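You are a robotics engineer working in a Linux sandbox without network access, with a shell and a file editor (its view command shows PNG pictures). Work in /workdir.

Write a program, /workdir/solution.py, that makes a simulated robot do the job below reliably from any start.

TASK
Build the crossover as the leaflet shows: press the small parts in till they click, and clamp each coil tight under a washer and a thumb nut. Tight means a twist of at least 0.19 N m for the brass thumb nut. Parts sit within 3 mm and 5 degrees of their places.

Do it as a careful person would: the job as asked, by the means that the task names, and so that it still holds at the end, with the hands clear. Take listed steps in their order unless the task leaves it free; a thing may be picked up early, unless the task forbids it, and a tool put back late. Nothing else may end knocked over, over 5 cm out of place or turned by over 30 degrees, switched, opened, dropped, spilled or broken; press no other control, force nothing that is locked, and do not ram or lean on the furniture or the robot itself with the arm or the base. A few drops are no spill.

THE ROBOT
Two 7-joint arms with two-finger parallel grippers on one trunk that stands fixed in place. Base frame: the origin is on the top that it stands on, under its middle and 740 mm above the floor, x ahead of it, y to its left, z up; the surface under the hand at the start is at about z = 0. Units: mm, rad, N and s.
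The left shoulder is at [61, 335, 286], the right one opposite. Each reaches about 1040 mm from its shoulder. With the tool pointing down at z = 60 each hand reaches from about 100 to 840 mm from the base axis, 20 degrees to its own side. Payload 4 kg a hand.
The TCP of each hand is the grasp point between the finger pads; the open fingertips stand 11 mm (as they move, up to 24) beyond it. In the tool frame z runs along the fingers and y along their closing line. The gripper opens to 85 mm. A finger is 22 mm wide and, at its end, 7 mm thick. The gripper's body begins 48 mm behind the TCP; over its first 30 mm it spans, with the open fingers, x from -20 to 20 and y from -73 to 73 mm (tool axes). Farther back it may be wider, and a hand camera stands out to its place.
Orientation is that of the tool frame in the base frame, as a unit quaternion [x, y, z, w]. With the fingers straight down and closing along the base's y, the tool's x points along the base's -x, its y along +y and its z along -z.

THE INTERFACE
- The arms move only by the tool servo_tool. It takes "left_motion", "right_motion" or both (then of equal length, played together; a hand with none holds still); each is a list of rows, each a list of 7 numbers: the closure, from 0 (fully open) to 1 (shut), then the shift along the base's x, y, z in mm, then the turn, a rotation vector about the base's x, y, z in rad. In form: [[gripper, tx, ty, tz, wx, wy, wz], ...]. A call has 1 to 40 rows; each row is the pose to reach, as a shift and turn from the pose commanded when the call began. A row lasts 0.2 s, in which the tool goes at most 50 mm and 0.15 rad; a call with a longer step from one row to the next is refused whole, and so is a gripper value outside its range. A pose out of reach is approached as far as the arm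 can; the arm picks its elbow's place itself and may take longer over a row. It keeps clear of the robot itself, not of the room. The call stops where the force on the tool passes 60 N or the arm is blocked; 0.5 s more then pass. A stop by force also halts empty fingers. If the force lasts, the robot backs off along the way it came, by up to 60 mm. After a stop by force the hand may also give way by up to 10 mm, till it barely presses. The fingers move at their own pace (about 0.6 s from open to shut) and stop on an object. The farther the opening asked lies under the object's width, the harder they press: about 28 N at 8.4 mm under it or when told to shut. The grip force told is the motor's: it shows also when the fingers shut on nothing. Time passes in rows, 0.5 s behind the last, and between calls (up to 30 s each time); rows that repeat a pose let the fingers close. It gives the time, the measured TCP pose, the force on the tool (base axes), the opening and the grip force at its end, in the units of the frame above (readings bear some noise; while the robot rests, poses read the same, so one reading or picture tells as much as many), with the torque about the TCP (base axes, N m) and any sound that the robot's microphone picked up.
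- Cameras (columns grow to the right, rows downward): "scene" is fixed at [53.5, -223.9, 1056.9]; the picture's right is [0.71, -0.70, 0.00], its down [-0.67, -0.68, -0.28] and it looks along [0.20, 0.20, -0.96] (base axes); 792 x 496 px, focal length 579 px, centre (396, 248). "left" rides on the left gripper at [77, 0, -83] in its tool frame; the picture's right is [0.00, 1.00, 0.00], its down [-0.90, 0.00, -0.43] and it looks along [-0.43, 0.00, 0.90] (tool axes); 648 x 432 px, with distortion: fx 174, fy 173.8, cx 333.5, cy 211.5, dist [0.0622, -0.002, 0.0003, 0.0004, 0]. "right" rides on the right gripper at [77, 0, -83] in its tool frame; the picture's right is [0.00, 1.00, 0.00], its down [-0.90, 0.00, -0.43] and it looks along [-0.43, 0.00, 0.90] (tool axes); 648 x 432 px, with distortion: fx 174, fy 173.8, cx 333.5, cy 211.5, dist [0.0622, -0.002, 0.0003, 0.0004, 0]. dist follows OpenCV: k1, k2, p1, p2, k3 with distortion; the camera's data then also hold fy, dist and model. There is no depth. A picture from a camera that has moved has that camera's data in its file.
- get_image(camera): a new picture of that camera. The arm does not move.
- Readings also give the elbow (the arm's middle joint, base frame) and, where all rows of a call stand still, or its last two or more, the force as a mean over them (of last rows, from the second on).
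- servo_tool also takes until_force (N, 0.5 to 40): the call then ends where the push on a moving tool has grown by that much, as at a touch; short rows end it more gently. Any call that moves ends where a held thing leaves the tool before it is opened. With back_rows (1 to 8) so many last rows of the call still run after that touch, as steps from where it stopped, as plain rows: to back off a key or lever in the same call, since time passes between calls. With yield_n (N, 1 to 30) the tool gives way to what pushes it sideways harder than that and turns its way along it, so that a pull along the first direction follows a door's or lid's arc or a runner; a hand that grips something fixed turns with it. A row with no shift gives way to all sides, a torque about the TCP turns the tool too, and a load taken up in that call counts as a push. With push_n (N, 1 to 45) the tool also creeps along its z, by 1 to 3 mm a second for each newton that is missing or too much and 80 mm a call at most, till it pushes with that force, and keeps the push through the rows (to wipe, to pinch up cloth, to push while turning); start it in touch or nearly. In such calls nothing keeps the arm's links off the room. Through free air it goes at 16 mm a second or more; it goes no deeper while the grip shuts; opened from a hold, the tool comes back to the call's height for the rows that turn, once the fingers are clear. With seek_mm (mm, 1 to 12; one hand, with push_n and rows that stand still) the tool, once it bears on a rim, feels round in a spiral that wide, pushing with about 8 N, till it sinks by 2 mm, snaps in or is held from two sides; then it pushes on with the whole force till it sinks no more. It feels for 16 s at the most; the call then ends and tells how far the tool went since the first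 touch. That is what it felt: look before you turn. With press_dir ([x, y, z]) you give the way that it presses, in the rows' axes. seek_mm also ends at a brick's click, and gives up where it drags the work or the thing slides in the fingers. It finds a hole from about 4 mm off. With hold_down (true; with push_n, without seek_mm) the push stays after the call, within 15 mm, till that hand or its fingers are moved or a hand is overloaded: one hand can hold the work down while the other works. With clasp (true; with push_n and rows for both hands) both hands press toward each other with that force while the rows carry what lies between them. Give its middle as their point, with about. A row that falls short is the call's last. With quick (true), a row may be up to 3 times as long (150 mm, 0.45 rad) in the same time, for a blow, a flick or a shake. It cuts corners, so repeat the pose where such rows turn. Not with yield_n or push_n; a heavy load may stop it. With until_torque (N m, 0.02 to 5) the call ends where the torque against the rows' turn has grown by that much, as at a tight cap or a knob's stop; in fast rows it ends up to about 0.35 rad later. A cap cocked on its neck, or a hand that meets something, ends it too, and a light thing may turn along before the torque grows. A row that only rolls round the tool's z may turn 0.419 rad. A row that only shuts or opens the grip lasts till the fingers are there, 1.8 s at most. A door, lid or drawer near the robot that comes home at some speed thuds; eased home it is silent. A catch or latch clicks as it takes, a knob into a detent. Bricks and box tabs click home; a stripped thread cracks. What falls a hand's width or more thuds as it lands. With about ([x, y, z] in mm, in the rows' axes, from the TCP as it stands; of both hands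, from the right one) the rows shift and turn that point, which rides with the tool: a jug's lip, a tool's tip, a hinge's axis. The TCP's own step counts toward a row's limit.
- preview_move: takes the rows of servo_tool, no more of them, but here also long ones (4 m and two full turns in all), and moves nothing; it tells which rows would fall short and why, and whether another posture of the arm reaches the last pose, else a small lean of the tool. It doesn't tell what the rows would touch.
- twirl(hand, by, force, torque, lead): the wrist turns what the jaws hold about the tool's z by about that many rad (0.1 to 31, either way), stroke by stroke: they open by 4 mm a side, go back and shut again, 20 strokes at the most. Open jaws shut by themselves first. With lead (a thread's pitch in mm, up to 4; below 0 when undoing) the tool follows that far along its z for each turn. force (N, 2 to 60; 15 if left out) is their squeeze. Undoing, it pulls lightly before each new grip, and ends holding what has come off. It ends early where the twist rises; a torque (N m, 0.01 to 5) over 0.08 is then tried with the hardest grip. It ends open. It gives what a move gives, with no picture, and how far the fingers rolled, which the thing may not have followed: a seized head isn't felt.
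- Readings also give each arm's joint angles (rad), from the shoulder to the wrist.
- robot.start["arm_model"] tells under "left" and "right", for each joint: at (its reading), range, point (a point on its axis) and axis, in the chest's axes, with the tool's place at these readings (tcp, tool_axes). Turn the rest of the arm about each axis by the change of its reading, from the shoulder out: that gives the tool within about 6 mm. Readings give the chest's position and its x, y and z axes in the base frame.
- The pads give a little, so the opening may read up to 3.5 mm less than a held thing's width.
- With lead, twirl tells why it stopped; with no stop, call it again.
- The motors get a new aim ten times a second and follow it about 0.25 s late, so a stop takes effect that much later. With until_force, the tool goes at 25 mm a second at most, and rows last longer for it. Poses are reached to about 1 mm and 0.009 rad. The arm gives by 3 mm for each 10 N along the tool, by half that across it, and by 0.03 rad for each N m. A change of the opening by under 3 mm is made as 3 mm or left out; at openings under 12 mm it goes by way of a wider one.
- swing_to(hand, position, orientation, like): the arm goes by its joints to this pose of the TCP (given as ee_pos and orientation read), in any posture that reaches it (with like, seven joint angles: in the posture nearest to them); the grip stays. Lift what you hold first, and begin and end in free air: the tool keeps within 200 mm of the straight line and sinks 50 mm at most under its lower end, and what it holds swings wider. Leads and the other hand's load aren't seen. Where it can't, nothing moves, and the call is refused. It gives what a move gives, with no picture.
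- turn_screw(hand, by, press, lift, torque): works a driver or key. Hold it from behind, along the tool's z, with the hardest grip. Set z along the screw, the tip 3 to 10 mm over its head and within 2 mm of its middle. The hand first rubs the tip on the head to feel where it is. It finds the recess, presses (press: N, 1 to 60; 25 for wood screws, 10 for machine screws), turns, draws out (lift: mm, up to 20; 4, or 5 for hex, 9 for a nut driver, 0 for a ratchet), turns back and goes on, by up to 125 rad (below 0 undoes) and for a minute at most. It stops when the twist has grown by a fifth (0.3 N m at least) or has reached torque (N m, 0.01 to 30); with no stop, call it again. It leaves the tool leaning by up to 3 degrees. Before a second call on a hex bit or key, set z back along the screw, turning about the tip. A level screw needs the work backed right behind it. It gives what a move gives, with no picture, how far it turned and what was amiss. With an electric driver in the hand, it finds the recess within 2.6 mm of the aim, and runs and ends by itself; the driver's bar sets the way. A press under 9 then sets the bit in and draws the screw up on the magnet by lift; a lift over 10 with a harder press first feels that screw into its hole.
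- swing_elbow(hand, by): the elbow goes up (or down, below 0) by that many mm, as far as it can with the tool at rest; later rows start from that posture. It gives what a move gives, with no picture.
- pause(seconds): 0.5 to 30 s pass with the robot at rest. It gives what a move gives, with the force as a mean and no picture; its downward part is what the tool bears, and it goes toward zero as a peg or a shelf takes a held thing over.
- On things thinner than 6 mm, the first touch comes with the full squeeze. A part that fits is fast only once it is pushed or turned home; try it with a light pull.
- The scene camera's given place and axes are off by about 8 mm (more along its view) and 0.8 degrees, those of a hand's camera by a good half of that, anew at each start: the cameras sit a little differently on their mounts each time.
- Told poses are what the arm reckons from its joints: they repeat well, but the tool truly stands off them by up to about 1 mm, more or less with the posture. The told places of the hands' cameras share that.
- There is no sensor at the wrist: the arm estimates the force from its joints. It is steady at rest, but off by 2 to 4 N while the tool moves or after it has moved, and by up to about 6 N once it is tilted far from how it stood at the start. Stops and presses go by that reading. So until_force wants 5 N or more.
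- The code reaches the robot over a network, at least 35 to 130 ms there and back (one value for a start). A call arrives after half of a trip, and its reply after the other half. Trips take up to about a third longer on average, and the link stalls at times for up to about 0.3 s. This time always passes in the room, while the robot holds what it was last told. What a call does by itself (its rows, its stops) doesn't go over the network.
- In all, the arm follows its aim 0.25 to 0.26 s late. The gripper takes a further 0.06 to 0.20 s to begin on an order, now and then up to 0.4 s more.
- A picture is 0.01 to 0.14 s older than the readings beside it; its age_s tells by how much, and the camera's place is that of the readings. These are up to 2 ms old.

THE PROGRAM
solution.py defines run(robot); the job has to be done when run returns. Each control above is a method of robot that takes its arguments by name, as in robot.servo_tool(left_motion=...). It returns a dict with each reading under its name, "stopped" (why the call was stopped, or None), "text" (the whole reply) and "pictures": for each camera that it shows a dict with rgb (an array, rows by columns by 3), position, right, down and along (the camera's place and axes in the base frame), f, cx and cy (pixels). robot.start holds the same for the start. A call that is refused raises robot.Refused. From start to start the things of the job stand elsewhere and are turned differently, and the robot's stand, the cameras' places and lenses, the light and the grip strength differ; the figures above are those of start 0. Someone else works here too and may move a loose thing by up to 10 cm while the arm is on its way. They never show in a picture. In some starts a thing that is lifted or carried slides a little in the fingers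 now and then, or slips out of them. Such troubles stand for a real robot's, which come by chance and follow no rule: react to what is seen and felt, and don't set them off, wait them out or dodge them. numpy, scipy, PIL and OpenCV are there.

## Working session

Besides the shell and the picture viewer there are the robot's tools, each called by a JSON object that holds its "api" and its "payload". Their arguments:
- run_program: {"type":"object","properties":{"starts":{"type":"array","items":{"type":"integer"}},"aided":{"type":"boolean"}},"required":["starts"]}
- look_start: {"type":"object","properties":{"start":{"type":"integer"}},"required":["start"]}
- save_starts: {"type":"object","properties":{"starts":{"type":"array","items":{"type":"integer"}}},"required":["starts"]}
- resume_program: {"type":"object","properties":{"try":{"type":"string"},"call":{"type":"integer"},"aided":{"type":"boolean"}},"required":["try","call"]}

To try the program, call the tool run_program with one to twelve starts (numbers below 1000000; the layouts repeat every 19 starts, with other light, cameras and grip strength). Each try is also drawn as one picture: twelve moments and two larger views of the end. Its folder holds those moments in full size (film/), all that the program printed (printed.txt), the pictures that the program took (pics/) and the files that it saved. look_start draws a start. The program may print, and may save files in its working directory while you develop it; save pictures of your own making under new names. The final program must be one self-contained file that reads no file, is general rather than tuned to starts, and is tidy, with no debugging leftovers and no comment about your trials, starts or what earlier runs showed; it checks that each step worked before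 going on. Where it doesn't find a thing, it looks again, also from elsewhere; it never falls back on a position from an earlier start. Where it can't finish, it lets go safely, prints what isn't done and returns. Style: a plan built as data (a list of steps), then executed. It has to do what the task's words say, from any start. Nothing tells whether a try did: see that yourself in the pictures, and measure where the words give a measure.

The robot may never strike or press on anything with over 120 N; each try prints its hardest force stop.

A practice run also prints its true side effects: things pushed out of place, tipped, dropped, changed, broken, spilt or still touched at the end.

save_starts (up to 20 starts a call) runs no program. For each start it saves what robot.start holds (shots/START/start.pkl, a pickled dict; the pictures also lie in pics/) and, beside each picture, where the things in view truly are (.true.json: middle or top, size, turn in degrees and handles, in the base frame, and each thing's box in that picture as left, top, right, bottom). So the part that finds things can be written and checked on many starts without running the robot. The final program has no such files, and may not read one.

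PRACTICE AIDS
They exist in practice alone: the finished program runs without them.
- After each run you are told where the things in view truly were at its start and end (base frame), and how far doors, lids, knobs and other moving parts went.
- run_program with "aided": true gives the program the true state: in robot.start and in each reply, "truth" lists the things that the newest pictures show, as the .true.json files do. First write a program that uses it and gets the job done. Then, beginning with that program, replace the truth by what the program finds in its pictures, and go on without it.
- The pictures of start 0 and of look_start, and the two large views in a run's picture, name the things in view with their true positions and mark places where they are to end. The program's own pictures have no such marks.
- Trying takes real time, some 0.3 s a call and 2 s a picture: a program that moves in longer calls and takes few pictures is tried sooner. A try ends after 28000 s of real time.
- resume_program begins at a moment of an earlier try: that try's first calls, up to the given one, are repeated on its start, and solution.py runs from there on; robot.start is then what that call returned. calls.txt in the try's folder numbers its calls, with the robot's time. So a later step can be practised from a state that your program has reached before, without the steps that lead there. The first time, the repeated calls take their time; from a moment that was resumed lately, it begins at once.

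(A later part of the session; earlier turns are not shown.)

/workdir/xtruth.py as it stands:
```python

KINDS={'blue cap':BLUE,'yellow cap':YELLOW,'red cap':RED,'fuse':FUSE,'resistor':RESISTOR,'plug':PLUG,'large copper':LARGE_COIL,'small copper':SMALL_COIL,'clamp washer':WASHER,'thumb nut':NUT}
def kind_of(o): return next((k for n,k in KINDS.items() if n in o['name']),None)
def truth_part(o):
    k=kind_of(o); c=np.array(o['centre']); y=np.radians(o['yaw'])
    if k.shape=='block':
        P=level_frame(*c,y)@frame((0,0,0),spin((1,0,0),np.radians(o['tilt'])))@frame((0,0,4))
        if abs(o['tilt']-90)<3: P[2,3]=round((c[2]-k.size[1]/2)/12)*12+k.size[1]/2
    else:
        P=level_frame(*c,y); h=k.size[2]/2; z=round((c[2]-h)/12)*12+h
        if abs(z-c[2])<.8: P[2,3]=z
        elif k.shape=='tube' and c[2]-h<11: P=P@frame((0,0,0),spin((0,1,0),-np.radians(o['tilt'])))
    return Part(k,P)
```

```bash
cd /workdir && cat src/70_build*; cat xexp.py; cat xres.py; cat xlog.py; cat xspy.py; cat ed.py
```

```text
# ---------------------------------------------------------------- building

CLEAR, HIGH = 105, 335  # heights of a hand: over the work, and over everything on the bench
UNSEEN_BENCH = box_solid(-2000, 2000, -2000, 2000, 280)
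ATTEMPTS, TROUBLES, TWIRLS = 14, 6, 7  # the most for one step
# Calibration poses over the board, and the places that each hand surveys: for the left hand, in the board's frame.
BOARD_VIEWS = [(0, 35, 105, 0, 0), (0, 10, 95, 0, 0.35), (-15, 0, 100, 0.8, -0.3), (0, 0, 130, 1.2, 0),
               (20, 0, 100, 1.57, 0), (0, -25, 100, 2.6, -0.1)]
SURVEY_POINTS = [(-60, -230), (-260, -200), (-280, -10), (-290, 170), (-100, 50)]

# How each shape is felt into its fitting: the shifts to try along the hand's x and y, the pushes at each, how far
# over its seat they aim, and the height over its seat under which it can only be in.
Feel = namedtuple("Feel", "shifts forces aim within")
FEELS = {"tube": Feel([(0, 0), (1.4, 0), (-1.4, 0), (2.8, 0), (-2.8, 0)], (10, 10), 2, 7.3),
         "block": Feel([(0, 0), (2.2, 0), (-2.2, 0), (0, 1.5), (0, -1.5)], (10, 20), -8, 5.6),
         "disc": Feel([(0, 0), (2, 0), (-2, 0), (0, 2), (0, -2)], (10, 10), -1, 7.3)}


class Builder:
    def __init__(self, robot):
        self.rig = Rig(robot)
        self.world = self.planner = None

    # ---- getting about

    def space(self, hand, opening):
        solids = self.world.solids(hand.part) if self.world else ROBOT_SOLIDS + [UNSEEN_BENCH]
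        obstacles = Obstacles(solids + [BENCH_TOP], hand.other.chain.balls(hand.other.angles))
        return Space(hand, obstacles, opening, hand.part and hand.part.kind, hand.held)

    def travel(self, hand, goals, margin=10):
        """Goes to the first of these poses to which there is a free way; tells whether there was one."""
        space = self.space(hand, hand.opening)
        for goal in goals:
            route = space.gap(goal) > margin and space.route(hand.pose, hand.angles, goal)
            if route:
                hand.drive(route)
                return True
        return False

    def choose_berth(self, hand):
        space = Space(hand, Obstacles(self.world.solids()), FULL_OPENING)
        berths = [hand.chain.upright([-angle, 0, 0, 0, 0, 0, 0], radius, HIGH)
                  for angle, radius in itertools.product((0.9, 0.5, 0.1, -0.2), (400, 330, 270))]
        hand.berth = max(berths, key=lambda berth: min(space.posture_gap(berth), 30))

    def park(self, hand):
        if not hand.parked:
            goal = tool_pose(hand.chain.forward(hand.berth)[0])
            route = self.space(hand, hand.opening).route(hand.pose, hand.angles, goal, endings=[(goal, hand.berth, hand.berth)])
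            if route is None:
                raise Trouble(f"the {hand.name} hand has no way out of the other's way")
            hand.drive(route)

    def look_over(self, hand, point, height=250, turn=0.0):
        """A picture from straight over a point; None if this hand can't get there."""
        self.park(hand.other)
        poses = []
        for up, yaw in itertools.product((0, 90), (0, 0.8, -0.8, 1.6, -1.6, 2.4, -2.4, np.pi)):
            pose = np.array([0, 0, 0, hand.pose[3] + turn + yaw, -0.1, 0])
            pose[:3] = np.r_[point[:2], height + up] - apply(tool_frame(pose), CAMERA_MOUNT[:3, 3])
            poses.append(pose)
        if not self.travel(hand, poses, margin=30):
            return None
        if hand.opening < FULL_OPENING - 5:
            hand.set_opening(FULL_OPENING)
        return hand.look()

    # ---- finding things

    def find_bench(self):
        """Looks for the board from high up; till the room is known, the hands only go straight inward."""
        for hand in self.rig.hands:
            hand.aim_opening(FULL_OPENING)
            hand.go(at_height(hand.pose, HIGH))
        views = []
        for x, y, tilt in ((330, 150, -0.1), (360, 130, -0.4), (350, 260, -0.3)):
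            for hand in sorted(self.rig.hands, key=lambda hand: hand.side * hand.pose[1]):
                space = self.space(hand, hand.opening)
                for yaw in (0, 0.4, -0.4, 0.8, -0.8):
                    pose = np.array([x, y * hand.side, HIGH, yaw * hand.side, tilt, 0])
                    if space.follow(hand.angles, hand.pose, pose, 10) is not None:
                        hand.go(pose)
                        break
                views.append((hand, hand.look()))
            board = find_board([view for _, view in views])
            if board is not None:
                self.world = World(board)
                self.planner = Planner(self.rig, self.world)
                for hand in self.rig.hands:
                    self.choose_berth(hand)
                return views
        raise Trouble("the board is nowhere to be seen")

    def calibrate_hand(self, hand):
        self.park(hand.other)
        board, views = self.world.board, []
        for up in (0, 25, 50):
            for x, y, z, yaw, tilt in BOARD_VIEWS:
                pose = np.r_[apply(board, (x * hand.side, y, z + up)), heading(board[:3, 1]) + yaw * hand.side, tilt, 0]
                if self.travel(hand, [pose, raised(pose, 40)]):
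                    views.append(hand.look())
            fit = calibrate(views, board) if len(views) >= 4 else None
            if fit:
                hand.mount, hand.board = fit
                return views
        raise Trouble(f"the {hand.name} camera doesn't make out the board's print")

    def survey(self, hand, height=250, turn=0.0):
        views = [self.look_over(hand, apply(self.world.board, (x * hand.side, y, 0)), height, turn)
                 for x, y in SURVEY_POINTS]
        return [view for view in views if view]

    def measure_bench(self):
        """Finds the board, calibrates both cameras on it, and finds the leaflet."""
        overviews = self.find_bench()
        views = []
        for hand in self.rig.hands:
            own = self.calibrate_hand(hand)
            hand.bench = bench_colour(own, hand.board)
            for view in own + [view for taker, view in overviews if taker is hand]:
                view.mount, view.bench = hand.mount, hand.bench
                views.append(view)
        self.world = self.planner.world = World(self.rig.hands[0].board)
        leaflet = find_leaflet(self.world, views)
        if leaflet is not None:
            self.world.leaflet, self.world.leaflet_half = leaflet, LEAFLET_HALF + 6

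    def find_parts(self):
        left, right = self.rig.hands
        update_parts(self.world, self.survey(right) + self.survey(left))
        if self.world.missing():
            update_parts(self.world, self.survey(left, 200, 0.8) + self.survey(right, 200, -0.8))

    def search_near(self, point):
        """Looks round a point from two sides and takes in what lies there now."""
        for hand in self.planner.hands_for(point):
            views = [self.look_over(hand, point, 230), self.look_over(hand, point + (45, 0, 0), 210, 1.2 * hand.side)]
            if any(views):
                update_parts(self.world, [view for view in views if view])
                return

    def search(self, kind):
        """Makes sure of where the parts of a kind are: looks where one was last, then all over the bench."""
        for part in self.world.loose(kind):
            if part.doubted and part in self.world.parts:
                self.search_near(part.middle)
        self.world.parts = [part for part in self.world.parts if part.kind != kind or not part.doubted]
        for (height, turn), hand in itertools.product(((220, 0.8), (300, -0.8)), self.rig.hands):
            if kind in self.world.missing():
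                update_parts(self.world, self.survey(hand, height, turn * hand.side))
        if not self.world.loose(kind):
            raise Trouble(f"no {kind.name} is to be seen")

    # ---- taking and laying down

    def pick(self, move):
        """Takes the part; tells False if it no longer lies as the move was planned."""
        hand, part, grasp = move.hand, move.part, move.grasp
        self.park(hand.other)
        hand.drive(move.route, grasp.opening)
        update_parts(self.world, [hand.look()])
        if part.doubted or part not in self.world.parts:
            return False
        pose = facing_like(tool_pose(part.place @ inverse(grasp.held)), grasp.pose)
        obstacles = self.planner.obstacles(hand, part, more=())
        if (np.abs((pose - grasp.pose) / (8, 8, 3, 0.15, 0.1, 0.1)).max() > 1
                or grasp_gap(hand, obstacles, pose, grasp.width, grasp.opening) < 0.5):
            return False
        part.doubted = True
        hand.go(raised(pose, HOVER - 8))
        if hand.feel_to(pose) and hand.feel_to(pose) and hand.pose[2] > pose[2] + 2:
            raise Trouble(f"the fingers met something on the way down to the {part.kind.name}")
        if not hand.grips(grasp.width):
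            hand.set_opening(grasp.opening)
            raise Trouble(f"the fingers didn't get the {part.kind.name} squarely")
        hand.part, hand.held = part, centred(inverse(hand.tool) @ part.place, grasp.held)
        hand.origin = hand.tool @ hand.held
        hand.rise()
        return True

    def carry(self, hand, goals, hover, fitting=""):
        """Brings the held part over one of the goals and tells which; None if none can be had."""
        found = self.planner.delivery(hand, hand.part, hand.held, hand.opening, hand.pose, hand.angles,
                                      goals, hover, fitting)
        if found is None:
            return None
        hand.drive(found[1])
        return found[0]

    def let_go(self, hand):
        part = hand.give_up_part()
        hand.set_opening(hand.opening + 9)
        return part

    def lay_down(self, hand, *preferred):
        """Lays the held part on the bench, or else back as it was found."""
        for place in (*preferred, *self.planner.free_places(hand.part.kind, hand.pose, hand.part), hand.origin):
            goal = self.carry(hand, tool_poses_at(place, hand.part.kind, hand.held, RESTING_TILTS), HOVER)
            if goal is not None:
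                hand.feel_to(raised(goal, -0.5), force=8)
                part = self.let_go(hand)
                part.place, part.doubted = place, False
                hand.rise()
                return
        raise Failure(f"there is no room to lay the {hand.part.kind.name} down")

    # ---- the leaflet's actions; each begins with the part in the hand

    def over_seat(self, hand, step):
        """Holds the part over its seat and checks how it sits in the fingers; gives the tool's pose at the seat."""
        hover = seat_hover(step)
        goal = self.carry(hand, seat_poses(step, hand.board, hand.held), hover, step.fitting)
        if goal is None:
            raise Trouble(f"there is no way to bring the {step.kind.name} to {step.fitting}")
        seat = tool_frame(goal) @ hand.held
        hand.held = measure_carried(hand.look(), step.kind, hand.held)
        goal = tool_pose(seat @ inverse(hand.held))
        hand.go(raised(goal, hover - 3))
        return goal

    def feel_in(self, hand, step):
        """Lowers the part into its fitting, a little aside if it bears on a rim; gives the tool's pose at the seat."""
        seat, feel = self.over_seat(hand, step), FEELS[step.kind.shape]
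        self.rig.clicked = False
        for shift in feel.shifts:
            goal = np.r_[apply(level_frame(*seat[:3], seat[3]), (*shift, 0)), seat[3:]]
            if any(shift):
                hand.go(at_height(goal, hand.pose[2] + 2.5))
            for force in feel.forces:
                if self.rig.clicked or not hand.feel_to(raised(goal, feel.aim), force, step=2.5):
                    break
                goal[:2] = hand.pose[:2]
                if hand.pose[2] < goal[2] + feel.aim + 2.5:
                    break
            height = hand.pose[2] - goal[2]
            if self.rig.clicked or -4 < height < feel.within:
                return goal
            if height < 0:
                break
        raise Trouble(f"the {step.kind.name} doesn't find its way in")

    def fingertips_click(self, hand, top):
        """Presses on a point with the shut fingertips; tells whether the part under them went home."""
        pose = np.r_[top + UP * fingertip(0), hand.pose[3], 0, 0]
        hand.aim_opening(0)
        hand.go(raised(pose, 24))
        hand.go(raised(pose, 11))
        for force in (24, 36):
            hand.feel_to(raised(pose, -0.5 * force - 2), force, step=1.5)
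            if self.rig.clicked:
                return True
        home = -2.5 < hand.pose[2] - pose[2] < 0.5
        hand.go(raised(pose, 24))
        return home or self.rig.clicked

    def press_in(self, hand, step):
        """Sets the part in its clip or socket and presses on its top till it clicks; else takes it back."""
        goal = self.feel_in(hand, step)
        grip, width = hand.pose, hand.opening
        part = self.let_go(hand)
        if self.rig.clicked:
            return
        hand.rise(step.kind.size[2] + 14)
        if self.fingertips_click(hand, apply(tool_frame(goal) @ hand.held, UP * step.kind.size[2] / 2)):
            return
        hand.aim_opening(width + 9)
        hand.go(raised(grip, HOVER))
        hand.feel_to(grip)
        if hand.grips(width):
            hand.part = part
        else:
            hand.set_opening(width + 9)
        raise Trouble(f"the {step.kind.name} doesn't click in")

    def slide_on(self, hand, step):
        self.feel_in(hand, step)
        self.let_go(hand)

    def is_tight(self, hand):
        """Twists on with the hardest grip. On a tight nut the pads ride over its facets, which spreads them."""
        if not hand.grips(NUT.size[0]):
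            return False
        openings = [hand.opening]
        for _ in range(9):
            hand.servo([tool_pose(hand.aim) - (0, 0, 0, 0.06, 0, 0)] * 2)
            openings.append(hand.opening)
        hand.set_opening(NUT.size[0] + 10)
        return np.ptp(openings) > 0.6

    def screw_on(self, hand, step):
        """Sets the nut on its stud and twirls it down till it is tight."""
        lowest = self.feel_in(hand, step)[2]
        (x, y, _), z = self.let_go(hand).middle, hand.pose[2]
        for _ in range(TWIRLS):
            hand.go(np.array([x, y, max(z, lowest), hand.pose[3], 0, 0]))
            reply = hand.call("twirl", hand=hand.name, by=31, force=15, torque=NUT_TORQUE, lead=THREAD_PITCH)
            hand.aim_opening(NUT.size[0] + 10)
            z -= THREAD_PITCH * abs(reply.get("fingers rolled", 0)) / (2 * np.pi)
            if hand.opening < NUT.size[0] - 4:
                raise Trouble("the thumb nut has come off its stud")
            if reply["stopped"] and z < lowest + 3 and self.is_tight(hand):
                return
        raise Failure("the thumb nut doesn't come tight")

    # ---- a whole step

    def try_step(self, step):
        """One pick and place: to the step's seat, or to a place from where the part is better to take."""
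        self.search(step.kind)
        move = self.planner.choose(step)
        if move is None:
            for part in self.world.loose(step.kind):
                part.doubted = True
            raise Trouble(f"there is no safe way to take the {step.kind.name}")
        hand, part = move.hand, move.part
        if not self.pick(move):
            return
        if move.rest is not None:
            self.lay_down(hand, move.rest)
            return
        getattr(self, step.action)(hand, step)
        part.place, part.fitting, part.doubted = hand.board @ frame(step.seat), step.fitting, False

    def free_hands(self):
        """Lifts the hands off the work and lays down what they still hold."""
        for hand in self.rig.hands:
            if hand.pose[2] < CLEAR - 10:
                hand.rise(CLEAR - hand.pose[2])
            if hand.part:
                self.lay_down(hand)

    def do(self, step):
        troubles = 0
        for _ in range(ATTEMPTS):
            try:
                self.free_hands()
                self.try_step(step)
            except Trouble as trouble:
                print(f"{step.fitting}: {trouble}")
                troubles += 1
            if any((part.kind, part.fitting) == (step.kind, step.fitting) for part in self.world.parts):
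                return
            if troubles == TROUBLES:
                break
        raise Failure(f"the {step.kind.name} could not be fitted")

    def stand_clear(self):
        """Puts down whatever is still held and takes both hands away."""
        for action in (self.free_hands, self.put_down_here, *[functools.partial(self.park, h) for h in self.rig.hands]):
            try:
                action()
            except Failure as failure:
                print(failure)

    def put_down_here(self):
        for hand in self.rig.hands:
            if hand.part:
                hand.feel_to(at_height(hand.pose, 0), force=8)
                self.let_go(hand)
                hand.rise()


def run(robot):
    builder, todo = Builder(robot), list(PLAN)
    try:
        builder.measure_bench()
        builder.find_parts()
        while todo:
            builder.do(todo[0])
            todo.pop(0)
    except Failure as failure:
        print(f"Stopped: {failure}")
    if builder.world:
        builder.stand_clear()
    for step in todo:
        print(f"Not done: {step.kind.name} at {step.fitting}")
    if not todo:
        print("The crossover is built.")

def _run(robot):
    b = resume_builder(robot, STATE); step = PLAN[STATE['step']]; hand = next(h for h in b.rig.hands if h.part)
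    seat = min(seat_poses(step, hand.board, hand.held), key=lambda p: np.linalg.norm(p[:2] - hand.pose[:2]))
    seat = facing_like(seat, hand.pose); Q = spin(UP, seat[3])
    def rel(): return np.round((hand.pose[:3] - seat[:3]) @ Q, 1).tolist()
    for shift in [(0, 0), (0, 1.5), (2, 0), (-2, 0), (2, 2), (-3, -1), (3.5, 0), (0, -3), (0, 0)]:
        goal = np.r_[seat[:3] + Q @ (*shift, 0), seat[3:]]
        hand.go(raised(goal, 12)); hand.feel_to(raised(goal, -1), 8, step=2.5); a = rel(); t = b.rig.readings['time']
        r = hand.servo([tool_pose(hand.aim)] * 2, push_n=10, seek_mm=4, press_dir=[0, 0, -1]); hand.aim = hand.tool
        c = rel(); t = r['time'] - t; b.rig.clicked and print('CLICK')
        hand.rise(9); v = hand.look()
        print(shift, a, '->', c, f'{t:.0f}s', r['stopped'], [k for k in r if k not in KNOWN and 'mean' not in k and 'allow' not in k], _off(v, step.kind, v.tool @ hand.held),
              [(o['centre'], o['tilt']) for o in _truths(v) if o['name'] == 'crossover board'])

def resume_builder(robot, log):
    robot.start.setdefault('arm_model', log['arm_model'])
    b = Builder(robot)
    for h in b.rig.hands: (h.mount, h.board), h.bench = log['cal'][h.name], log['bench'][h.name]
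    b.world = World(b.rig.hands[0].board); b.planner = Planner(b.rig, b.world)
    for h in b.rig.hands: b.choose_berth(h)
    b.world.leaflet, b.world.leaflet_half = log['leaflet'], LEAFLET_HALF + 6
    kinds = {s.kind.name: s.kind for s in PLAN}
    for name, place, fitting in log['parts']:
        p = Part(kinds[name], place); p.fitting = fitting; b.world.parts.append(p)
    if log['part']:
        h = next(h for h in b.rig.hands if h.name == log['hand']); h.held = log['held']; h.closure = 1.0
        h.part = min(b.world.loose(kinds[log['part']]), key=lambda p: np.linalg.norm(p.middle - log['taken'])); h.origin = h.part.place
    STEP[0] = log['step']
    return b
def _run(robot):
    b = resume_builder(robot, STATE)
    try:
        for step in PLAN[STATE['step']:STATE['until']]: b.do(step)
    except Failure as t: print('Stopped', t)
    b.stand_clear()

# ---- logging of every view, for offline work
import pickle, sys, time as _time
np.set_printoptions(suppress=True, linewidth=200, precision=2)
LOG = dict(views=[], notes=[])
_look = Hand.look
def _logged_look(self):
    reply = self.rig.robot.get_image(camera=self.name)
    v = View(reply["pictures"][self.name], self.tool[:3, 3], self.opening, self.mount, self.bench)
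    v.truth = reply.get("truth"); v.index = len(LOG['views']) + 1
    d = {k: x for k, x in vars(v).items() if k != 'rgb'}
    b = BUILDER[0]
    d.update(hand=self.name, caller=sys._getframe(1).f_code.co_name, part=self.part and self.part.kind.name, held=self.held, time=self.rig.readings['time'],
             board=self.board, step=STEP[0], parts=b.world and [(p.kind.name, p.place.copy(), p.fitting) for p in b.world.parts],
             other=self.other.angles, angles=self.angles)
    LOG['views'].append(d)
    return v
Hand.look = _logged_look
BUILDER, STEP = [None], [None]
_init = Builder.__init__
def _init2(self, robot):
    _init(self, robot); BUILDER[0] = self
Builder.__init__ = _init2
_do = Builder.do
def _do2(self, step):
    STEP[0] = PLAN.index(step); print(f"-- {STEP[0]} {step.kind.name} t={self.rig.readings['time']:.0f} view {len(LOG['views'])} call {_N[0]}", file=_TR, flush=True); _do(self, step)
Builder.do = _do2
_pick = Builder.pick
def _pick2(self, move):
    print(f"   pick {move.hand.name} at {move.part.middle.round(0)} yaw/tilt {move.grasp.pose[3:5]} w {move.grasp.width} rank {move.grasp.rank:.1f} rest {None if move.rest is None else move.rest[:2, 3].round(0)}", file=_TR, flush=True)
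    return _pick(self, move)
Builder.pick = _pick2
_run = run
def run(robot):
    t0 = _time.time()
    try:
        _run(robot)
    finally:
        b = BUILDER[0]
        LOG['cal'] = {h.name: (h.mount, h.board) for h in b.rig.hands}; LOG['bench'] = {h.name: h.bench for h in b.rig.hands}
        LOG['leaflet'] = b.world and b.world.leaflet
        LOG['start'] = {k: v for k, v in robot.start.items() if k != 'pictures'}
        pickle.dump(LOG, open('log.pkl', 'wb'))
        print('real', round(_time.time() - t0), 's; sim', b.rig.readings['time'])
_TR = open('trace.txt', 'w'); _N = [0]
_call = Rig.call
def _call2(self, control, **a):
    _N[0] += 1; _t = _time.time()
    try: r = _call(self, control, **a)
    except Trouble as e:
        print(_N[0], control, 'REFUSED', e, file=_TR, flush=True); raise
    h = next(x for x in self.hands if a.get('hand') == x.name or f'{x.name}_motion' in a)
    f = sys._getframe(1); chain = []
    while f and len(chain) < 6: chain.append(f.f_code.co_name); f = f.f_back
    rows = a.get(f'{h.name}_motion')
    print(_N[0], f"{r['time']:.1f}", f'[{_time.time() - _t:.1f}]', h.name[0], '<'.join(c for c in chain if c[0] not in '_<' and c not in ('call', 'servo')), rows and (len(rows), np.array(rows[-1])), {k: v for k, v in a.items() if k in ('until_force', 'push_n', 'seek_mm', 'until_torque')} or '',
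          '->', h.pose, 'j7', round(h.angles[6], 1), 'w', h.opening, 'F', h.reading('contact_force'), 'Tz', h.reading('wrist_torque')[2], r['stopped'] or '', r.get('heard') or '',
          {k: v for k, v in r.items() if k not in KNOWN and 'mean' not in k and 'allow' not in k} or '', file=_TR, flush=True)
    return r
KNOWN = {f'{h}_{k}' for h in ('left', 'right') for k in ('ee_pos', 'orientation', 'contact_force', 'wrist_torque', 'grip_width', 'grasp_force', 'joint angles', 'elbow')} | {'time', 'stopped', 'text', 'pictures', 'truth', 'chest position', 'chest axes', 'heard'}
Rig.call = _call2
_look2 = Hand.look
def _logged_look2(self):
    _N[0] += 1; v = _look2(self); LOG['views'][-1].update(call=_N[0], caller=sys._getframe(1).f_code.co_name); return v
Hand.look = _logged_look2

def _tinit2(self, *a):
    Exception.__init__(self, *a); print('TROUBLE', *a, file=_TR, flush=True)
Trouble.__init__ = _tinit2

# ---- spies: what perception concluded, beside the truth where it is given
import resource as _res
def _truths(view): return view.truth['things'] if isinstance(view.truth, dict) else view.truth or []
def _off(view, kind, place):
    c = apply(place, [0, 0, -4 if kind.pitch else 0])
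    o = min([o for o in _truths(view) if kind_of(o) == kind], key=lambda o: np.linalg.norm(o['centre'] - c), default=None)
    return o and f"true{np.round(view.tool[:3, :3].T @ (o['centre'] - c), 1)} tilt {o['tilt']}"
def _note(*a): print('   ', *a, file=_TR, flush=True)
_mc, _up, _fi, _fc = measure_carried, update_parts, Builder.feel_in, Builder.over_seat
def _delta(a, b): return np.round(b[:3, 3] - a[:3, 3], 1)
def measure_carried(view, kind, held):
    r = _mc(view, kind, held); _note('CARRIED', kind.name, _delta(held, r), _off(view, kind, view.tool @ r)); return r
def _over(self, hand, step):
    g = _fc(self, hand, step); _note('GOAL', step.kind.name, g.round(2).tolist()); return g
Builder.over_seat = _over
def update_parts(world, views):
    before = {id(p): (p, p.place.copy()) for p in world.parts}; t = _time.process_time(); _up(world, views)
    ch = [f"{'?' * p.doubted}{p.kind.name}{' new' + str(p.middle.round(0)) if id(p) not in before else ''}" for p in world.parts
          if p.doubted or id(p) not in before or np.linalg.norm(p.middle - before[id(p)][1][:3, 3]) > 3]
    _note('UPDATE', len(views), f'{_time.process_time() - t:.1f}s', f'{_res.getrusage(0).ru_maxrss >> 10}MB', ch if before else '', dict((k.name, n) for k, n in world.missing().items()) or '')
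def sub(f, a, b, n=1):
    s=open(f).read(); assert s.count(a)==n,(f,a,s.count(a)); open(f,'w').write(s.replace(a,b))
def between(f,a,b,new):
    s=open(f).read(); i=s.index(a); j=s.index(b,i) if b else len(s); open(f,'w').write(s[:i]+new+s[j:])
J,G,A,V,H,W,P,PL,B=['src/%s.py'%n for n in '10_job 20_geom 30_arm 40_vision 50_hand 55_world 57_parts 60_plan 70_build'.split()]
```

{"api": "resume_program", "payload": {"try": "025_start35", "call": 210, "aided": true}}

```text
start 35: the program ran to its end; ended at 565 s after 49 calls; force stops 0; side effects: xo resistor2 is still touched; picture: runs/026_start35/film.png
truly, at the start (base frame, mm): large copper coil middle [409.0, 328.0, 13.0], turned 80.0 degrees; nylon clamp washer middle [270.0, 250.0, 4.0], turned -131.0 degrees; small copper coil middle [360.0, 149.0, 10.0], turned -18.0 degrees; nylon clamp washer middle [172.0, 79.0, 4.0], turned -57.0 degrees; brass thumb nut middle [153.0, 133.0, 8.0], turned -38.0 degrees; brass thumb nut middle [126.0, 265.0, 8.0], turned -156.0 degrees; red capacitor middle [195.0, -239.0, 13.0], turned -70.0 degrees; yellow capacitor middle [353.0, -414.0, 10.0], turned 113.0 degrees; blue capacitor middle [466.0, -400.0, 8.0], turned -120.0 degrees; cartridge fuse middle [290.0, -345.0, 18.0], turned -155.0 degrees; ceramic resistor middle [106.0, -62.0, 7.0], turned -109.0 degrees; ceramic resistor middle [513.0, -318.0, 7.0], turned -17.0 degrees; terminal plug middle [216.0, -79.0, 8.0], turned -135.0 degrees; terminal plug middle [297.0, -204.0, 8.0], turned 12.0 degrees; leaflet middle [591.0, -2.0, 133.0], turned -89.0 degrees; crossover board middle [340.0, -30.0, 27.0], turned -90.0 degrees
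truly, at the end (base frame, mm): large copper coil middle [409.0, 328.0, 13.0], turned 80.0 degrees; nylon clamp washer middle [270.0, 250.0, 4.0], turned -131.0 degrees; small copper coil middle [360.0, 149.0, 10.0], turned -18.0 degrees; nylon clamp washer middle [172.0, 79.0, 4.0], turned -57.0 degrees; brass thumb nut middle [153.0, 133.0, 8.0], turned -38.0 degrees; brass thumb nut middle [126.0, 265.0, 8.0], turned -156.0 degrees; red capacitor middle [398.0, -30.0, 29.0], turned -90.0 degrees; yellow capacitor middle [352.0, -30.0, 26.0], turned 90.0 degrees; blue capacitor middle [311.0, -29.0, 24.0], turned 90.0 degrees; cartridge fuse middle [290.0, -345.0, 18.0], turned -155.0 degrees; ceramic resistor middle [319.0, 50.0, 24.0], turned -90.0 degrees; ceramic resistor middle [327.0, -111.0, 38.0], turned -89.0 degrees; terminal plug middle [216.0, -79.0, 8.0], turned -135.0 degrees; terminal plug middle [297.0, -204.0, 8.0], turned 12.0 degrees; crossover board middle [340.0, -30.0, 27.0], turned -90.0 degrees; leaflet middle [591.0, -2.0, 133.0], turned -89.0 degrees
(0, 0) [-0.3, 0.5, 6.0] -> [2.5, -0.8, 2.3] 17s None ['the left tool went since the first touch'] true[-1.  -0.7 -3.4] tilt 6 [([340.0, -29.0, 27.0], 0)]
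(0, 1.5) [0.4, 1.8, 6.3] -> [2.7, -0.1, 1.5] 17s None ['the left tool went since the first touch'] true[ 1.4 -0.1 -3.2] tilt 5 [([340.0, -29.0, 27.0], 0)]
(2, 0) [1.1, 0.2, 5.7] -> [3.7, -0.7, 2.1] 17s None ['the left tool went since the first touch'] true[ 1.1 -0.2 -3.4] tilt 7 [([339.0, -29.0, 30.0], 3)]
(-2, 0) [-1.9, 0.3, 5.6] -> [-5.7, 1.9, -2.3] 6s stopped in row 2 (left hand): it sank and bears again, or is held from two sides; the commanded pose is now the measured one ['the left tool went since the first touch', 'stopped in row 2 (left hand)'] true[ 1.4  0.3 -3.6] tilt 5 [([340.0, -30.0, 27.0], 0)]
(2, 2) [1.5, 2.1, 5.6] -> [4.8, -0.9, 3.0] 15s stopped in row 2 (left hand): it sank and bears again, or is held from two sides; the commanded pose is now the measured one ['the left tool went since the first touch', 'stopped in row 2 (left hand)'] true[ 0.7  0.3 -3.4] tilt 8 [([340.0, -30.0, 27.0], 0)]
(-3, -1) [-3.6, -1.1, 5.2] -> [-8.2, -0.7, -3.0] 6s stopped in row 2 (left hand): it sank and bears again, or is held from two sides; the commanded pose is now the measured one ['the left tool went since the first touch', 'stopped in row 2 (left hand)'] true[ 1.3  0.4 -4.5] tilt 5 [([340.0, -30.0, 27.0], 0)]
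(3.5, 0) [3.0, 0.6, 5.5] -> [2.3, 0.1, 1.5] 17s None ['the left tool went since the first touch'] true[ 0.5  0.2 -3.6] tilt 4 [([340.0, -30.0, 27.0], 0)]
(0, -3) [-0.2, -3.1, 4.9] -> [-5.3, -1.2, -2.9] 6s stopped in row 2 (left hand): it sank and bears again, or is held from two sides; the commanded pose is now the measured one ['the left tool went since the first touch', 'stopped in row 2 (left hand)'] true[ 0.2  0.1 -3.5] tilt 5 [([340.0, -30.0, 27.0], 0)]
(0, 0) [-0.4, 0.0, 5.0] -> [2.5, -1.1, 2.6] 14s stopped in row 2 (left hand): it sank and bears again, or is held from two sides; the commanded pose is now the measured one ['the left tool went since the first touch', 'stopped in row 2 (left hand)'] true[ 0.2 -0.4 -3.9] tilt 5 [([340.0, -30.0, 27.0], 0)]
real 416 s; sim 564.5
```

```bash
cd /workdir && cat t33.py; python3 t33.py 025 resistor plug | cut -c1-260
```

```text
import re,glob,sys,numpy as np
"""t33.py PREFIX word...: one line for each insertion"""
for f in sorted(glob.glob(f'runs/{sys.argv[1]}_*/trace.txt')):
    cur=None; n=0
    def out():
        if cur and any(w in cur for w in sys.argv[2:]): print(f.split('/')[1][9:],cur)
    for l in open(f):
        m=re.match(r'(\d+) ',l)
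        if m: n=int(m[1])
        if 'CARRIED' in l: out(); cur=f"{n} "+re.sub(r' +',' ',l.strip()[8:]).replace('[0. 0. 0.]','-'); g=None
        elif 'GOAL' in l: g=eval(l[l.index('['):])
        elif l.startswith('--') or 'pick ' in l[:10]: out(); cur=None
        elif cur and 'TROUBLE' in l: cur+=' !!'+l[12:].strip()[-22:]
        elif cur and g and 'until_force' in l and ('<feel_in' in l or 'fingertips' in l):
            p=np.array(l[l.index('-> [')+4:].split(']')[0].split(),float); F=re.search(r"until_force': (\d+)",l)[1]
            d=(p[:2]-g[:2])@np.array([[np.cos(g[3]),-np.sin(g[3])],[np.sin(g[3]),np.cos(g[3])]])
            cur+=(f' P{F}' if 'fingertips' in l else f' {F}:{p[2]-g[2]:.1f}'+(f'({d[0]:.1f},{d[1]:.1f})' if np.abs(d).max()>.9 else ''))+'*'*('snap' in l)
    out()
31 160 resistor - true[-0.4 0.7 0.3] tilt 0 10:8.0 20:1.3*
31 194 resistor - true[-0.2 -0.7 -0.2] tilt 0 10:5.4 20:1.1*
31 238 terminal plug - true[-0.7 0.8 -0.7] tilt 1 10:6.7 20:-0.5*
32 183 resistor - true[-1. -0.4 0.6] tilt 1 10:7.5 20:0.3*
32 217 resistor - true[-1.3 -0.3 -0.1] tilt 1 10:6.5 20:6.2 10:7.5(2.4,0.1) 20:7.4(2.5,0.1) 10:7.2(-1.8,-0.0) 20:7.2(-2.2,0.1) 10:6.6(-0.4,1.4) 20:6.7(-0.4,1.5) 10:5.9 20:1.0 P24*
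32 298 terminal plug - true[-0.8 -0.5 0.2] tilt 1 10:6.9 20:-0.2*
32 373 terminal plug - true[ 0.1 -0.4 -0.5] tilt 0 10:6.4 20:-3.5*
33 143 resistor - true[-1.7 -1. 0.1] tilt 0 10:6.2 20:0.5(-0.2,1.2)*
33 179 resistor - true[-0.2 -0.3 -2.2] tilt 0 10:6.2 20:5.2(0.2,-0.9) P24 P36 !!istor doesn't click in
33 222 resistor - true[-0.9 -0.5 -1.4] tilt 0 10:6.0 20:0.0(-5.2,-0.4) P24 P36 !!istor doesn't click in
34 199 resistor - true[0.7 0.7 2.8] tilt 1 10:7.7 20:0.6*
34 220 resistor - true[0.9 0.3 0.3] tilt 0 10:6.6 20:1.1*
34 279 terminal plug - true[-1.4 -0.1 -0.9] tilt 0 10:5.6 20:-0.9*
34 317 terminal plug - true[ 0.8 0.2 -0.7] tilt 1 10:5.8 20:-1.2*
35 159 resistor - true[ 0.5 -0. 0.1] tilt 0 10:6.7 20:-0.2*
35 209 resistor - true[ 0.5 -0.1 -0.4] tilt 0 10:6.1 20:6.0 10:6.4 20:5.7 10:7.4(-3.3,-0.1) 20:7.2(-3.6,-0.1) 10:7.1(-0.5,1.5) 20:6.9(-0.6,1.6) 10:3.9 20:-1.2*
35 284 terminal plug - true[ 0.9 0.2 -0.2] tilt 1 10:6.7 20:-0.3*
35 321 terminal plug - true[-0.7 0.3 2.6] tilt 1 10:9.4 20:1.5(-1.9,0.6)*
36 163 resistor - true[ 0.7 -0.3 0.9] tilt 0 10:6.3 20:-0.4*
36 201 resistor - true[-0.9 -0.5 -0.6] tilt 0 10:5.9 20:0.8 P24*
36 249 terminal plug - true[ 0.3 -0.2 -0.1] tilt 0 10:4.8 20:-1.1*
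36 282 terminal plug - true[ 1.3 -0.5 -1.2] tilt 0 10:4.7 20:-1.2*
37 140 resistor - true[-0.4 0.1 -0.5] tilt 0 10:6.4 20:1.5 P24*
37 179 resistor - true[-0.1 0.3 -1.3] tilt 0 10:6.1 20:0.4 P24*
37 227 terminal plug - true[-0. -0.3 -0.3] tilt 1 10:6.4 20:-0.3*
37 265 terminal plug - true[-0.7 0.2 -0.7] tilt 0 10:7.0 20:-0.3*
38 249 resistor - true[-1.2 -0.6 -0.6] tilt 0 10:5.9 20:0.2*
38 288 resistor - true[-0.4 0. 1.2] tilt 1 10:9.1(-1.7,0.5) 20:-0.4(-1.7,-0.2)*
38 348 terminal plug [1.6 0. 2. ] true[ 0.1 0.6 -1. ] tilt 2 10:6.7 20:6.8 10:7.4(0.9,1.1) 20:7.2 10:7.8(-2.0,0.1) 20:7.7(-1.9,0.2) 10:7.5(-0.1,1.7) 20:7.6(0.2,1.7) 10:5.3(-0.0,-1.1) 20:-0.4(-0.1,-1.0)*
38 404 terminal plug - true[-0.6 -0.3 1.8] tilt 0 10:7.4(-1.5,0.5) 20:0.4(-1.8,0.5)*
39 194 resistor - true[-0.2 0. -0.3] tilt 0 10:7.4 20:7.0 10:7.3(1.4,-0.0) 20:6.9(1.3,0.3) 10:7.8(-2.8,-0.2) 20:7.8(-2.4,-0.5) 10:6.9(-0.0,1.1) 20:-0.2*
39 240 resistor - true[-0.7 -0.2 -0.6] tilt 0 10:6.3 20:0.4*
39 288 terminal plug - true[-0.2 0.3 0.2] tilt 0 10:6.6 20:-0.4*
39 329 terminal plug - true[1.5 1.3 2.2] tilt 2 10:7.7 20:2.2*
40 157 resistor - true[-0.1 0.2 -0.2] tilt 5 10:7.5 20:2.8(-1.9,0.8) P24 P36 !!istor doesn't click in
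40 219 resistor - true[-0.3 -0.8 -0.8] tilt 0 10:6.6 20:0.9*
40 258 resistor - true[-0. -0.7 1.4] tilt 2 10:9.0 20:7.2 10:3.6(3.2,-0.1) 20:3.0(2.8,-0.0) P24 P36 !!istor doesn't click in
40 338 resistor - true[-0.3 -0.3 0.6] tilt 1 10:6.9 20:6.5 10:6.6 20:0.3*
40 390 terminal plug - true[-0.5 -0.6 0.4] tilt 0 10:5.1 20:-0.4*
40 431 terminal plug - true[ 0.9 -0.3 -0.4] tilt 1 10:5.4 20:-0.4*
41 172 resistor - true[-0.4 -0.5 0.3] tilt 0 10:4.9 20:0.4*
41 210 resistor - true[ 0.3 -0.6 -0.4] tilt 1 10:7.0 20:0.5*
41 356 terminal plug - true[-0.2 -0.4 -0. ] tilt 0 10:5.9 20:-0.8*
41 395 terminal plug - true[-1.1 -0.4 -0.6] tilt 0 10:4.7 20:-0.7*
42 160 resistor - true[-1.5 0.2 -0.6] tilt 0 10:4.0 20:1.4 P24*
42 198 resistor - true[ 0.3 -0.8 -1.9] tilt 0 10:7.4 20:7.3(-1.0,0.2) 10:6.8(1.1,-0.2) 20:0.9(0.9,-0.4)*
42 261 terminal plug - true[ 0.3 0.7 -0.1] tilt 0 10:4.8 20:-0.7*
42 298 terminal plug - true[ 0.6 -1.6 -1.5] tilt 1 10:6.6 20:-0.2*
```

```bash
cd /workdir && ls runs/025_start31 && tail -n 3 runs/025_start31/calls.txt | cut -c1-600; tail -n 30 runs/025_start31/trace.txt | cut -c1-260; cat dev.py | head -80; cat mkres.py
```

```text
calls.txt
film
film.png
log.pkl
pics
printed.txt
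solution.py
trace.txt
255 516.0 s servo_tool
256 517.1 s servo_tool
257 520.3 s swing_to
238 488.6 [1.8] l go<drive<carry<over_seat (3, array([  1.  ,   0.  ,   0.  , -44.42,   0.  ,   0.  ,   0.  ]))  -> [172.1   32.1   56.9   -2.36   0.65  -0.  ] j7 -0.2 w 27.2 F [-0.7, -1.2, 0.9] Tz 0.2   
    CARRIED terminal plug [0. 0. 0.] true[-0.7  0.8 -0.7] tilt 1
240 489.6 [1.4] l go<over_seat<feel_in (1, array([ 1.,  0.,  0., -3.,  0.,  0.,  0.]))  -> [172.2   32.1   54.7   -2.36   0.65  -0.  ] j7 -0.2 w 27.2 F [0.9, -0.7, 1.6] Tz 0.2   
    GOAL terminal plug [172.5, 32.07, 42.44, -2.36, 0.65, 0.0]
241 491.3 [3.0] l feel_to<feel_in<press_in (8, array([  1.,   0.,   0., -20.,   0.,   0.,   0.])) {'until_force': 10} -> [172.5   32.1   49.1   -2.36   0.66   0.  ] j7 -0.1 w 27.2 F [0.5, -0.9, 4.6] Tz 0.06 stopped in row 5 (left hand): the force on the tool c
242 493.1 [3.4] l feel_to<feel_in<press_in (6, array([  1.  ,   0.  ,   0.  , -14.66,   0.01,  -0.  ,   0.  ])) {'until_force': 20} -> [172.6   32.    41.9   -2.36   0.66  -0.  ] j7 -0.1 w 26.9 F [1.1, 1.3, 23.7] Tz 0.26  snap 
243 493.9 [1.7] l feel_to<feel_in<press_in<try_step (1, array([ 1.  ,  0.1 , -0.1 ,  7.46, -0.01,  0.01,  0.  ]))  -> [172.5   31.8   42.1   -2.36   0.65  -0.  ] j7 -0.1 w 26.9 F [-0.3, -1.1, 3.9] Tz 0.18   
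244 494.9 [1.3] l set_opening<let_go<press_in<try_step (1, array([0.58, 0.  , 0.  , 0.  , 0.  , 0.  , 0.  ]))  -> [172.5   32.1   40.8   -2.36   0.65  -0.  ] j7 -0.1 w 35.8 F [0.7, -2.7, -1.0] Tz -0.01   
-- 7 terminal plug t=495 view 39 call 244
245 496.8 [1.6] l rise<free_hands<do (6, array([ 0.58, -0.1 ,  0.1 , 63.1 ,  0.  , -0.  ,  0.  ]))  -> [172.    32.5  104.2   -2.35   0.65  -0.01] j7 -0.4 w 35.8 F [-0.2, -0.8, -0.5] Tz 0.0   
   pick left at [ 312. -358.    8.] yaw/tilt [-3.71 -1.04] w 27 rank 3.8 rest None
246 498.0 [1.0] l set_opening<drive<pick (1, array([0.52, 0.  , 0.  , 0.  , 0.  , 0.  , 0.  ]))  -> [172.2   32.6  104.1   -2.35   0.65  -0.01] j7 -0.4 w 40.6 F [-0.2, -0.7, -0.6] Tz 0.01   
247 501.8 [3.5] l swing<drive<pick<try_step None  -> [245.5   -1.9  169.1    1.95   0.    -0.  ] j7 0.1 w 40.6 F [0.5, 1.2, 0.4] Tz 0.03   
248 505.0 [2.4] l swing<drive<pick<try_step None  -> [ 231.8  -326.4   147.4     2.05   -0.68    0.22] j7 0.4 w 40.6 F [-1.0, -0.5, 0.8] Tz 0.2   
249 508.2 [2.5] l swing<drive<pick<try_step None  -> [ 299.3  -350.3    93.      2.58   -1.05   -0.  ] j7 0.7 w 40.6 F [-0.1, -1.5, 1.4] Tz 0.24   
250 509.2 [1.1] l go<drive<pick (2, array([  0.52,   0.  ,   0.  , -33.43,   0.  ,   0.  ,   0.  ]))  -> [ 298.8  -349.8    59.2     2.58   -1.05   -0.  ] j7 0.6 w 40.6 F [-1.1, -2.1, -1.2] Tz 0.38   
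    UPDATE 1 1.6s 186MB [] 
252 511.7 [1.7] l go<pick<try_step (1, array([ 0.52,  1.8 , -0.24, -8.  ,  0.  ,  0.  ,  0.  ]))  -> [ 301.4  -350.6    51.6     2.58   -1.05   -0.  ] j7 0.6 w 40.6 F [-1.8, 0.2, 0.2] Tz 0.09   
253 513.7 [1.7] l feel_to<pick (7, array([  0.52,   0.  ,   0.  , -28.  ,   0.  ,   0.  ,   0.  ])) {'until_force': 10} -> [ 301.4  -350.1    22.6     2.58   -1.05   -0.  ] j7 0.6 w 40.6 F [-1.3, -0.6, 0.3] Tz 0.12   
254 514.8 [1.0] l set_opening<grips<pick (1, array([1., 0., 0., 0., 0., 0., 0.]))  -> [ 301.3  -350.2    22.9     2.58   -1.05   -0.  ] j7 0.6 w 26.9 F [-1.2, -0.7, 0.4] Tz 0.12   
255 516.0 [1.4] l rise<pick<try_step (3, array([ 1.  ,  0.3 ,  0.11, 35.64, -0.  , -0.01,  0.  ]))  -> [ 300.8  -349.6    58.3     2.58   -1.04   -0.  ] j7 0.6 w 26.9 F [0.0, 0.3, 1.4] Tz -0.17   
256 517.1 [1.5] l go<drive<carry<over_seat (2, array([ 1. , -0.5,  0.6, 36.1,  0. ,  0. , -0. ]))  -> [ 300.6  -349.5    94.6     2.58   -1.04   -0.  ] j7 0.7 w 26.9 F [-1.1, 0.6, -0.5] Tz -0.08   
257 520.3 [4.6] l swing<drive<carry<over_seat None  -> [ 237.9  -378.3   141.7     2.21   -0.81    0.17] j7 0.5 w 0.0 F [-2.4, -0.6, 1.3] Tz 0.23 stopped (left hand): the held thing left the tool; the commanded pose is now the measured one thud {'stopped (left
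TROUBLE the terminal plug slipped out of the fingers
TROUBLE the left hand has no way out of the other's way
TROUBLE the left hand has no way out of the other's way
TROUBLE the left hand has no way out of the other's way
TROUBLE the left hand has no way out of the other's way
TROUBLE the left hand has no way out of the other's way
TROUBLE the left hand has no way out of the other's way
import pickle,cv2,numpy as np,json,glob,sys,os
import core
from core import *
np.set_printoptions(suppress=True,linewidth=180,precision=2)
exec(open('/workdir/xtruth.py').read())
KIND={s.kind.name:s.kind for s in PLAN}
def load(run):
    L=pickle.load(open(f'/workdir/runs/{run}/log.pkl','rb'))
    files=[f for f in sorted(glob.glob(f'/workdir/runs/{run}/pics/*.png'),key=lambda f:int(os.path.basename(f).split('_')[0])) if not os.path.basename(f).startswith('000')]
    files=files[len(files)-len(L['views']):]
    vs=[]
    for d,f in zip(L['views'],files):
        assert d['hand'] in f,(d['hand'],f)
        v=View.__new__(View); v.__dict__.update(d); v.file=f; v.rgb=np.ascontiguousarray(cv2.imread(f)[...,::-1]); v.mount=L['cal'][d['hand']][0]; v.board=L['cal'][d['hand']][1]; vs.append(v)
    for h in ('left','right'):
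        b=bench_colour([v for v in vs if v.hand==h and v.caller=='calibrate_hand'] or [v for v in vs if v.hand==h],L['cal'][h][1])
        for v in vs:
            if v.hand==h: v.bench=b
    return L,vs
def bgr(v): return np.ascontiguousarray(v.rgb[...,::-1].clip(0,255).astype(np.uint8))
def sheet(ims,cols,out='v/a.png'):
    H=max(i.shape[0] for i in ims);W=max(i.shape[1] for i in ims)
    ims=[cv2.copyMakeBorder(i,0,H-i.shape[0],0,W-i.shape[1],0) for i in ims]
    while len(ims)%cols: ims.append(np.zeros_like(ims[0]))
    cv2.imwrite(out,np.vstack([np.hstack(ims[i:i+cols]) for i in range(0,len(ims),cols)]))
def crop(v,point,half=50,sc=3,marks=(),text=''):
    c=v.project(np.array(point,float)); M=np.array([[-sc,0,sc*(c[0]+half)],[0,-sc,sc*(c[1]+half)]])
    im=cv2.warpAffine(bgr(v),M,(2*half*sc,2*half*sc),flags=cv2.INTER_CUBIC)
    for pts,col in marks:
        for p in (pts if np.shape(pts)[-1]==2 else v.project(pts)).reshape(-1,2): cv2.circle(im,tuple(int(round(x*16)) for x in M@np.r_[p,1]),12,col,-1,cv2.LINE_AA,4)
    for k,t in enumerate(text.split('\n')): cv2.putText(im,t,(2,12+13*k),0,.42,(0,255,255),1)
    return im
def ray(v,px):
    K=np.array([[v.focal[0],0,v.centre[0]],[0,v.focal[1],v.centre[1]],[0,0,1]])
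    u=cv2.undistortPointsIter(np.array([[px]],float),K,v.dist,None,None,(3,50,1e-9))[0,0]
    d=(v.tool@v.mount)[:3,:3]@np.r_[u,1]; return d/np.linalg.norm(d)
def tri(vs,pxs):
    A=np.zeros((3,3));b=np.zeros(3)
    for v,p in zip(vs,pxs):
        d=ray(v,p);M=np.eye(3)-np.outer(d,d);A+=M;b+=M@v.eye
    x=np.linalg.solve(A,b); return x,[np.round(v.project(x)-p,1).tolist() for v,p in zip(vs,pxs)]
RUNS=sorted([os.path.basename(p) for p in glob.glob('/workdir/runs/02[23]_start*') if p[-11:]!='022_start12'],key=lambda r:int(r.split('start')[1]))
def truths(v): return v.truth['things'] if isinstance(v.truth,dict) else v.truth or []
def true_parts(vs):
    out=[]
    for v in vs:
        for o in truths(v):
            if kind_of(o):
                p=truth_part(o)
                if all(np.linalg.norm(q.middle-p.middle)>6 for q in out): out.append(p)
    return out
def world_of(L):
    w=World(L['cal']['left'][1]); w.leaflet,w.leaflet_half=L['leaflet'],LEAFLET_HALF+3; return w
COLS=[(120,120,120),(0,0,255),(0,170,0),(255,0,0),(0,160,255),(200,0,200),(160,160,0),(0,0,0)]
def scatter(sets,xr,yr,label='',size=600):
    im=np.full((size,size,3),255,np.uint8); f=lambda x,y:(int((x-xr[0])/(xr[1]-xr[0])*size),int((yr[1]-y)/(yr[1]-yr[0])*size))
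    st=lambda r:0.1 if r[1]-r[0]<1.6 else 0.5
    for x in np.arange(np.ceil(xr[0]/st(xr))*st(xr),xr[1],st(xr)): cv2.line(im,f(x,yr[0]),f(x,yr[1]),(225,)*3); cv2.putText(im,f'{x:.1f}',(f(x,0)[0]-10,size-4),0,.4,0)
    for y in np.arange(np.ceil(yr[0]/st(yr))*st(yr),yr[1],st(yr)): cv2.line(im,f(xr[0],y),f(xr[1],y),(225,)*3); cv2.putText(im,f'{y:.1f}',(2,f(0,y)[1]+4),0,.4,0)
    for i,(k,x,y) in enumerate(sets):
        for a,b in zip(x,y): cv2.circle(im,f(a,b),1,COLS[i],-1)
    for i,(k,x,y) in enumerate(sets): cv2.putText(im,k,(size-130,16+14*i),0,.45,COLS[i])
    cv2.putText(im,label,(40,14),0,.5,0); return im
"""mkres.py RUN CALL [UNTIL]: writes xstate.py, the state of a run at its first picture from that call on"""
import pickle,sys,base64
L=pickle.load(open(f'runs/{sys.argv[1]}/log.pkl','rb')); call=int(sys.argv[2])
V=L['views']; i=next((i for i,v in enumerate(V) if v.get('call',0)>=call),len(V)-1); v=V[i]
d=dict(arm_model=L['start']['arm_model'],cal=L['cal'],bench=L['bench'],leaflet=L['leaflet'],parts=v['parts'],step=v['step'],call=call,until=int(sys.argv[3]) if len(sys.argv)>3 else 99,
       part=v['part'] if v['call']==call else None,hand=v['hand'],held=v['held'],taken=V[i-1]['tool'][:3,3])
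print('from view at call',v.get('call'),'step',v['step'],v['caller'],d['part'])
open('xstate.py','w').write(f"\nimport pickle,base64\nSTATE = pickle.loads(base64.b64decode({base64.b64encode(pickle.dumps(d))!r}))\n_N[0] = STATE['call']\n")
```

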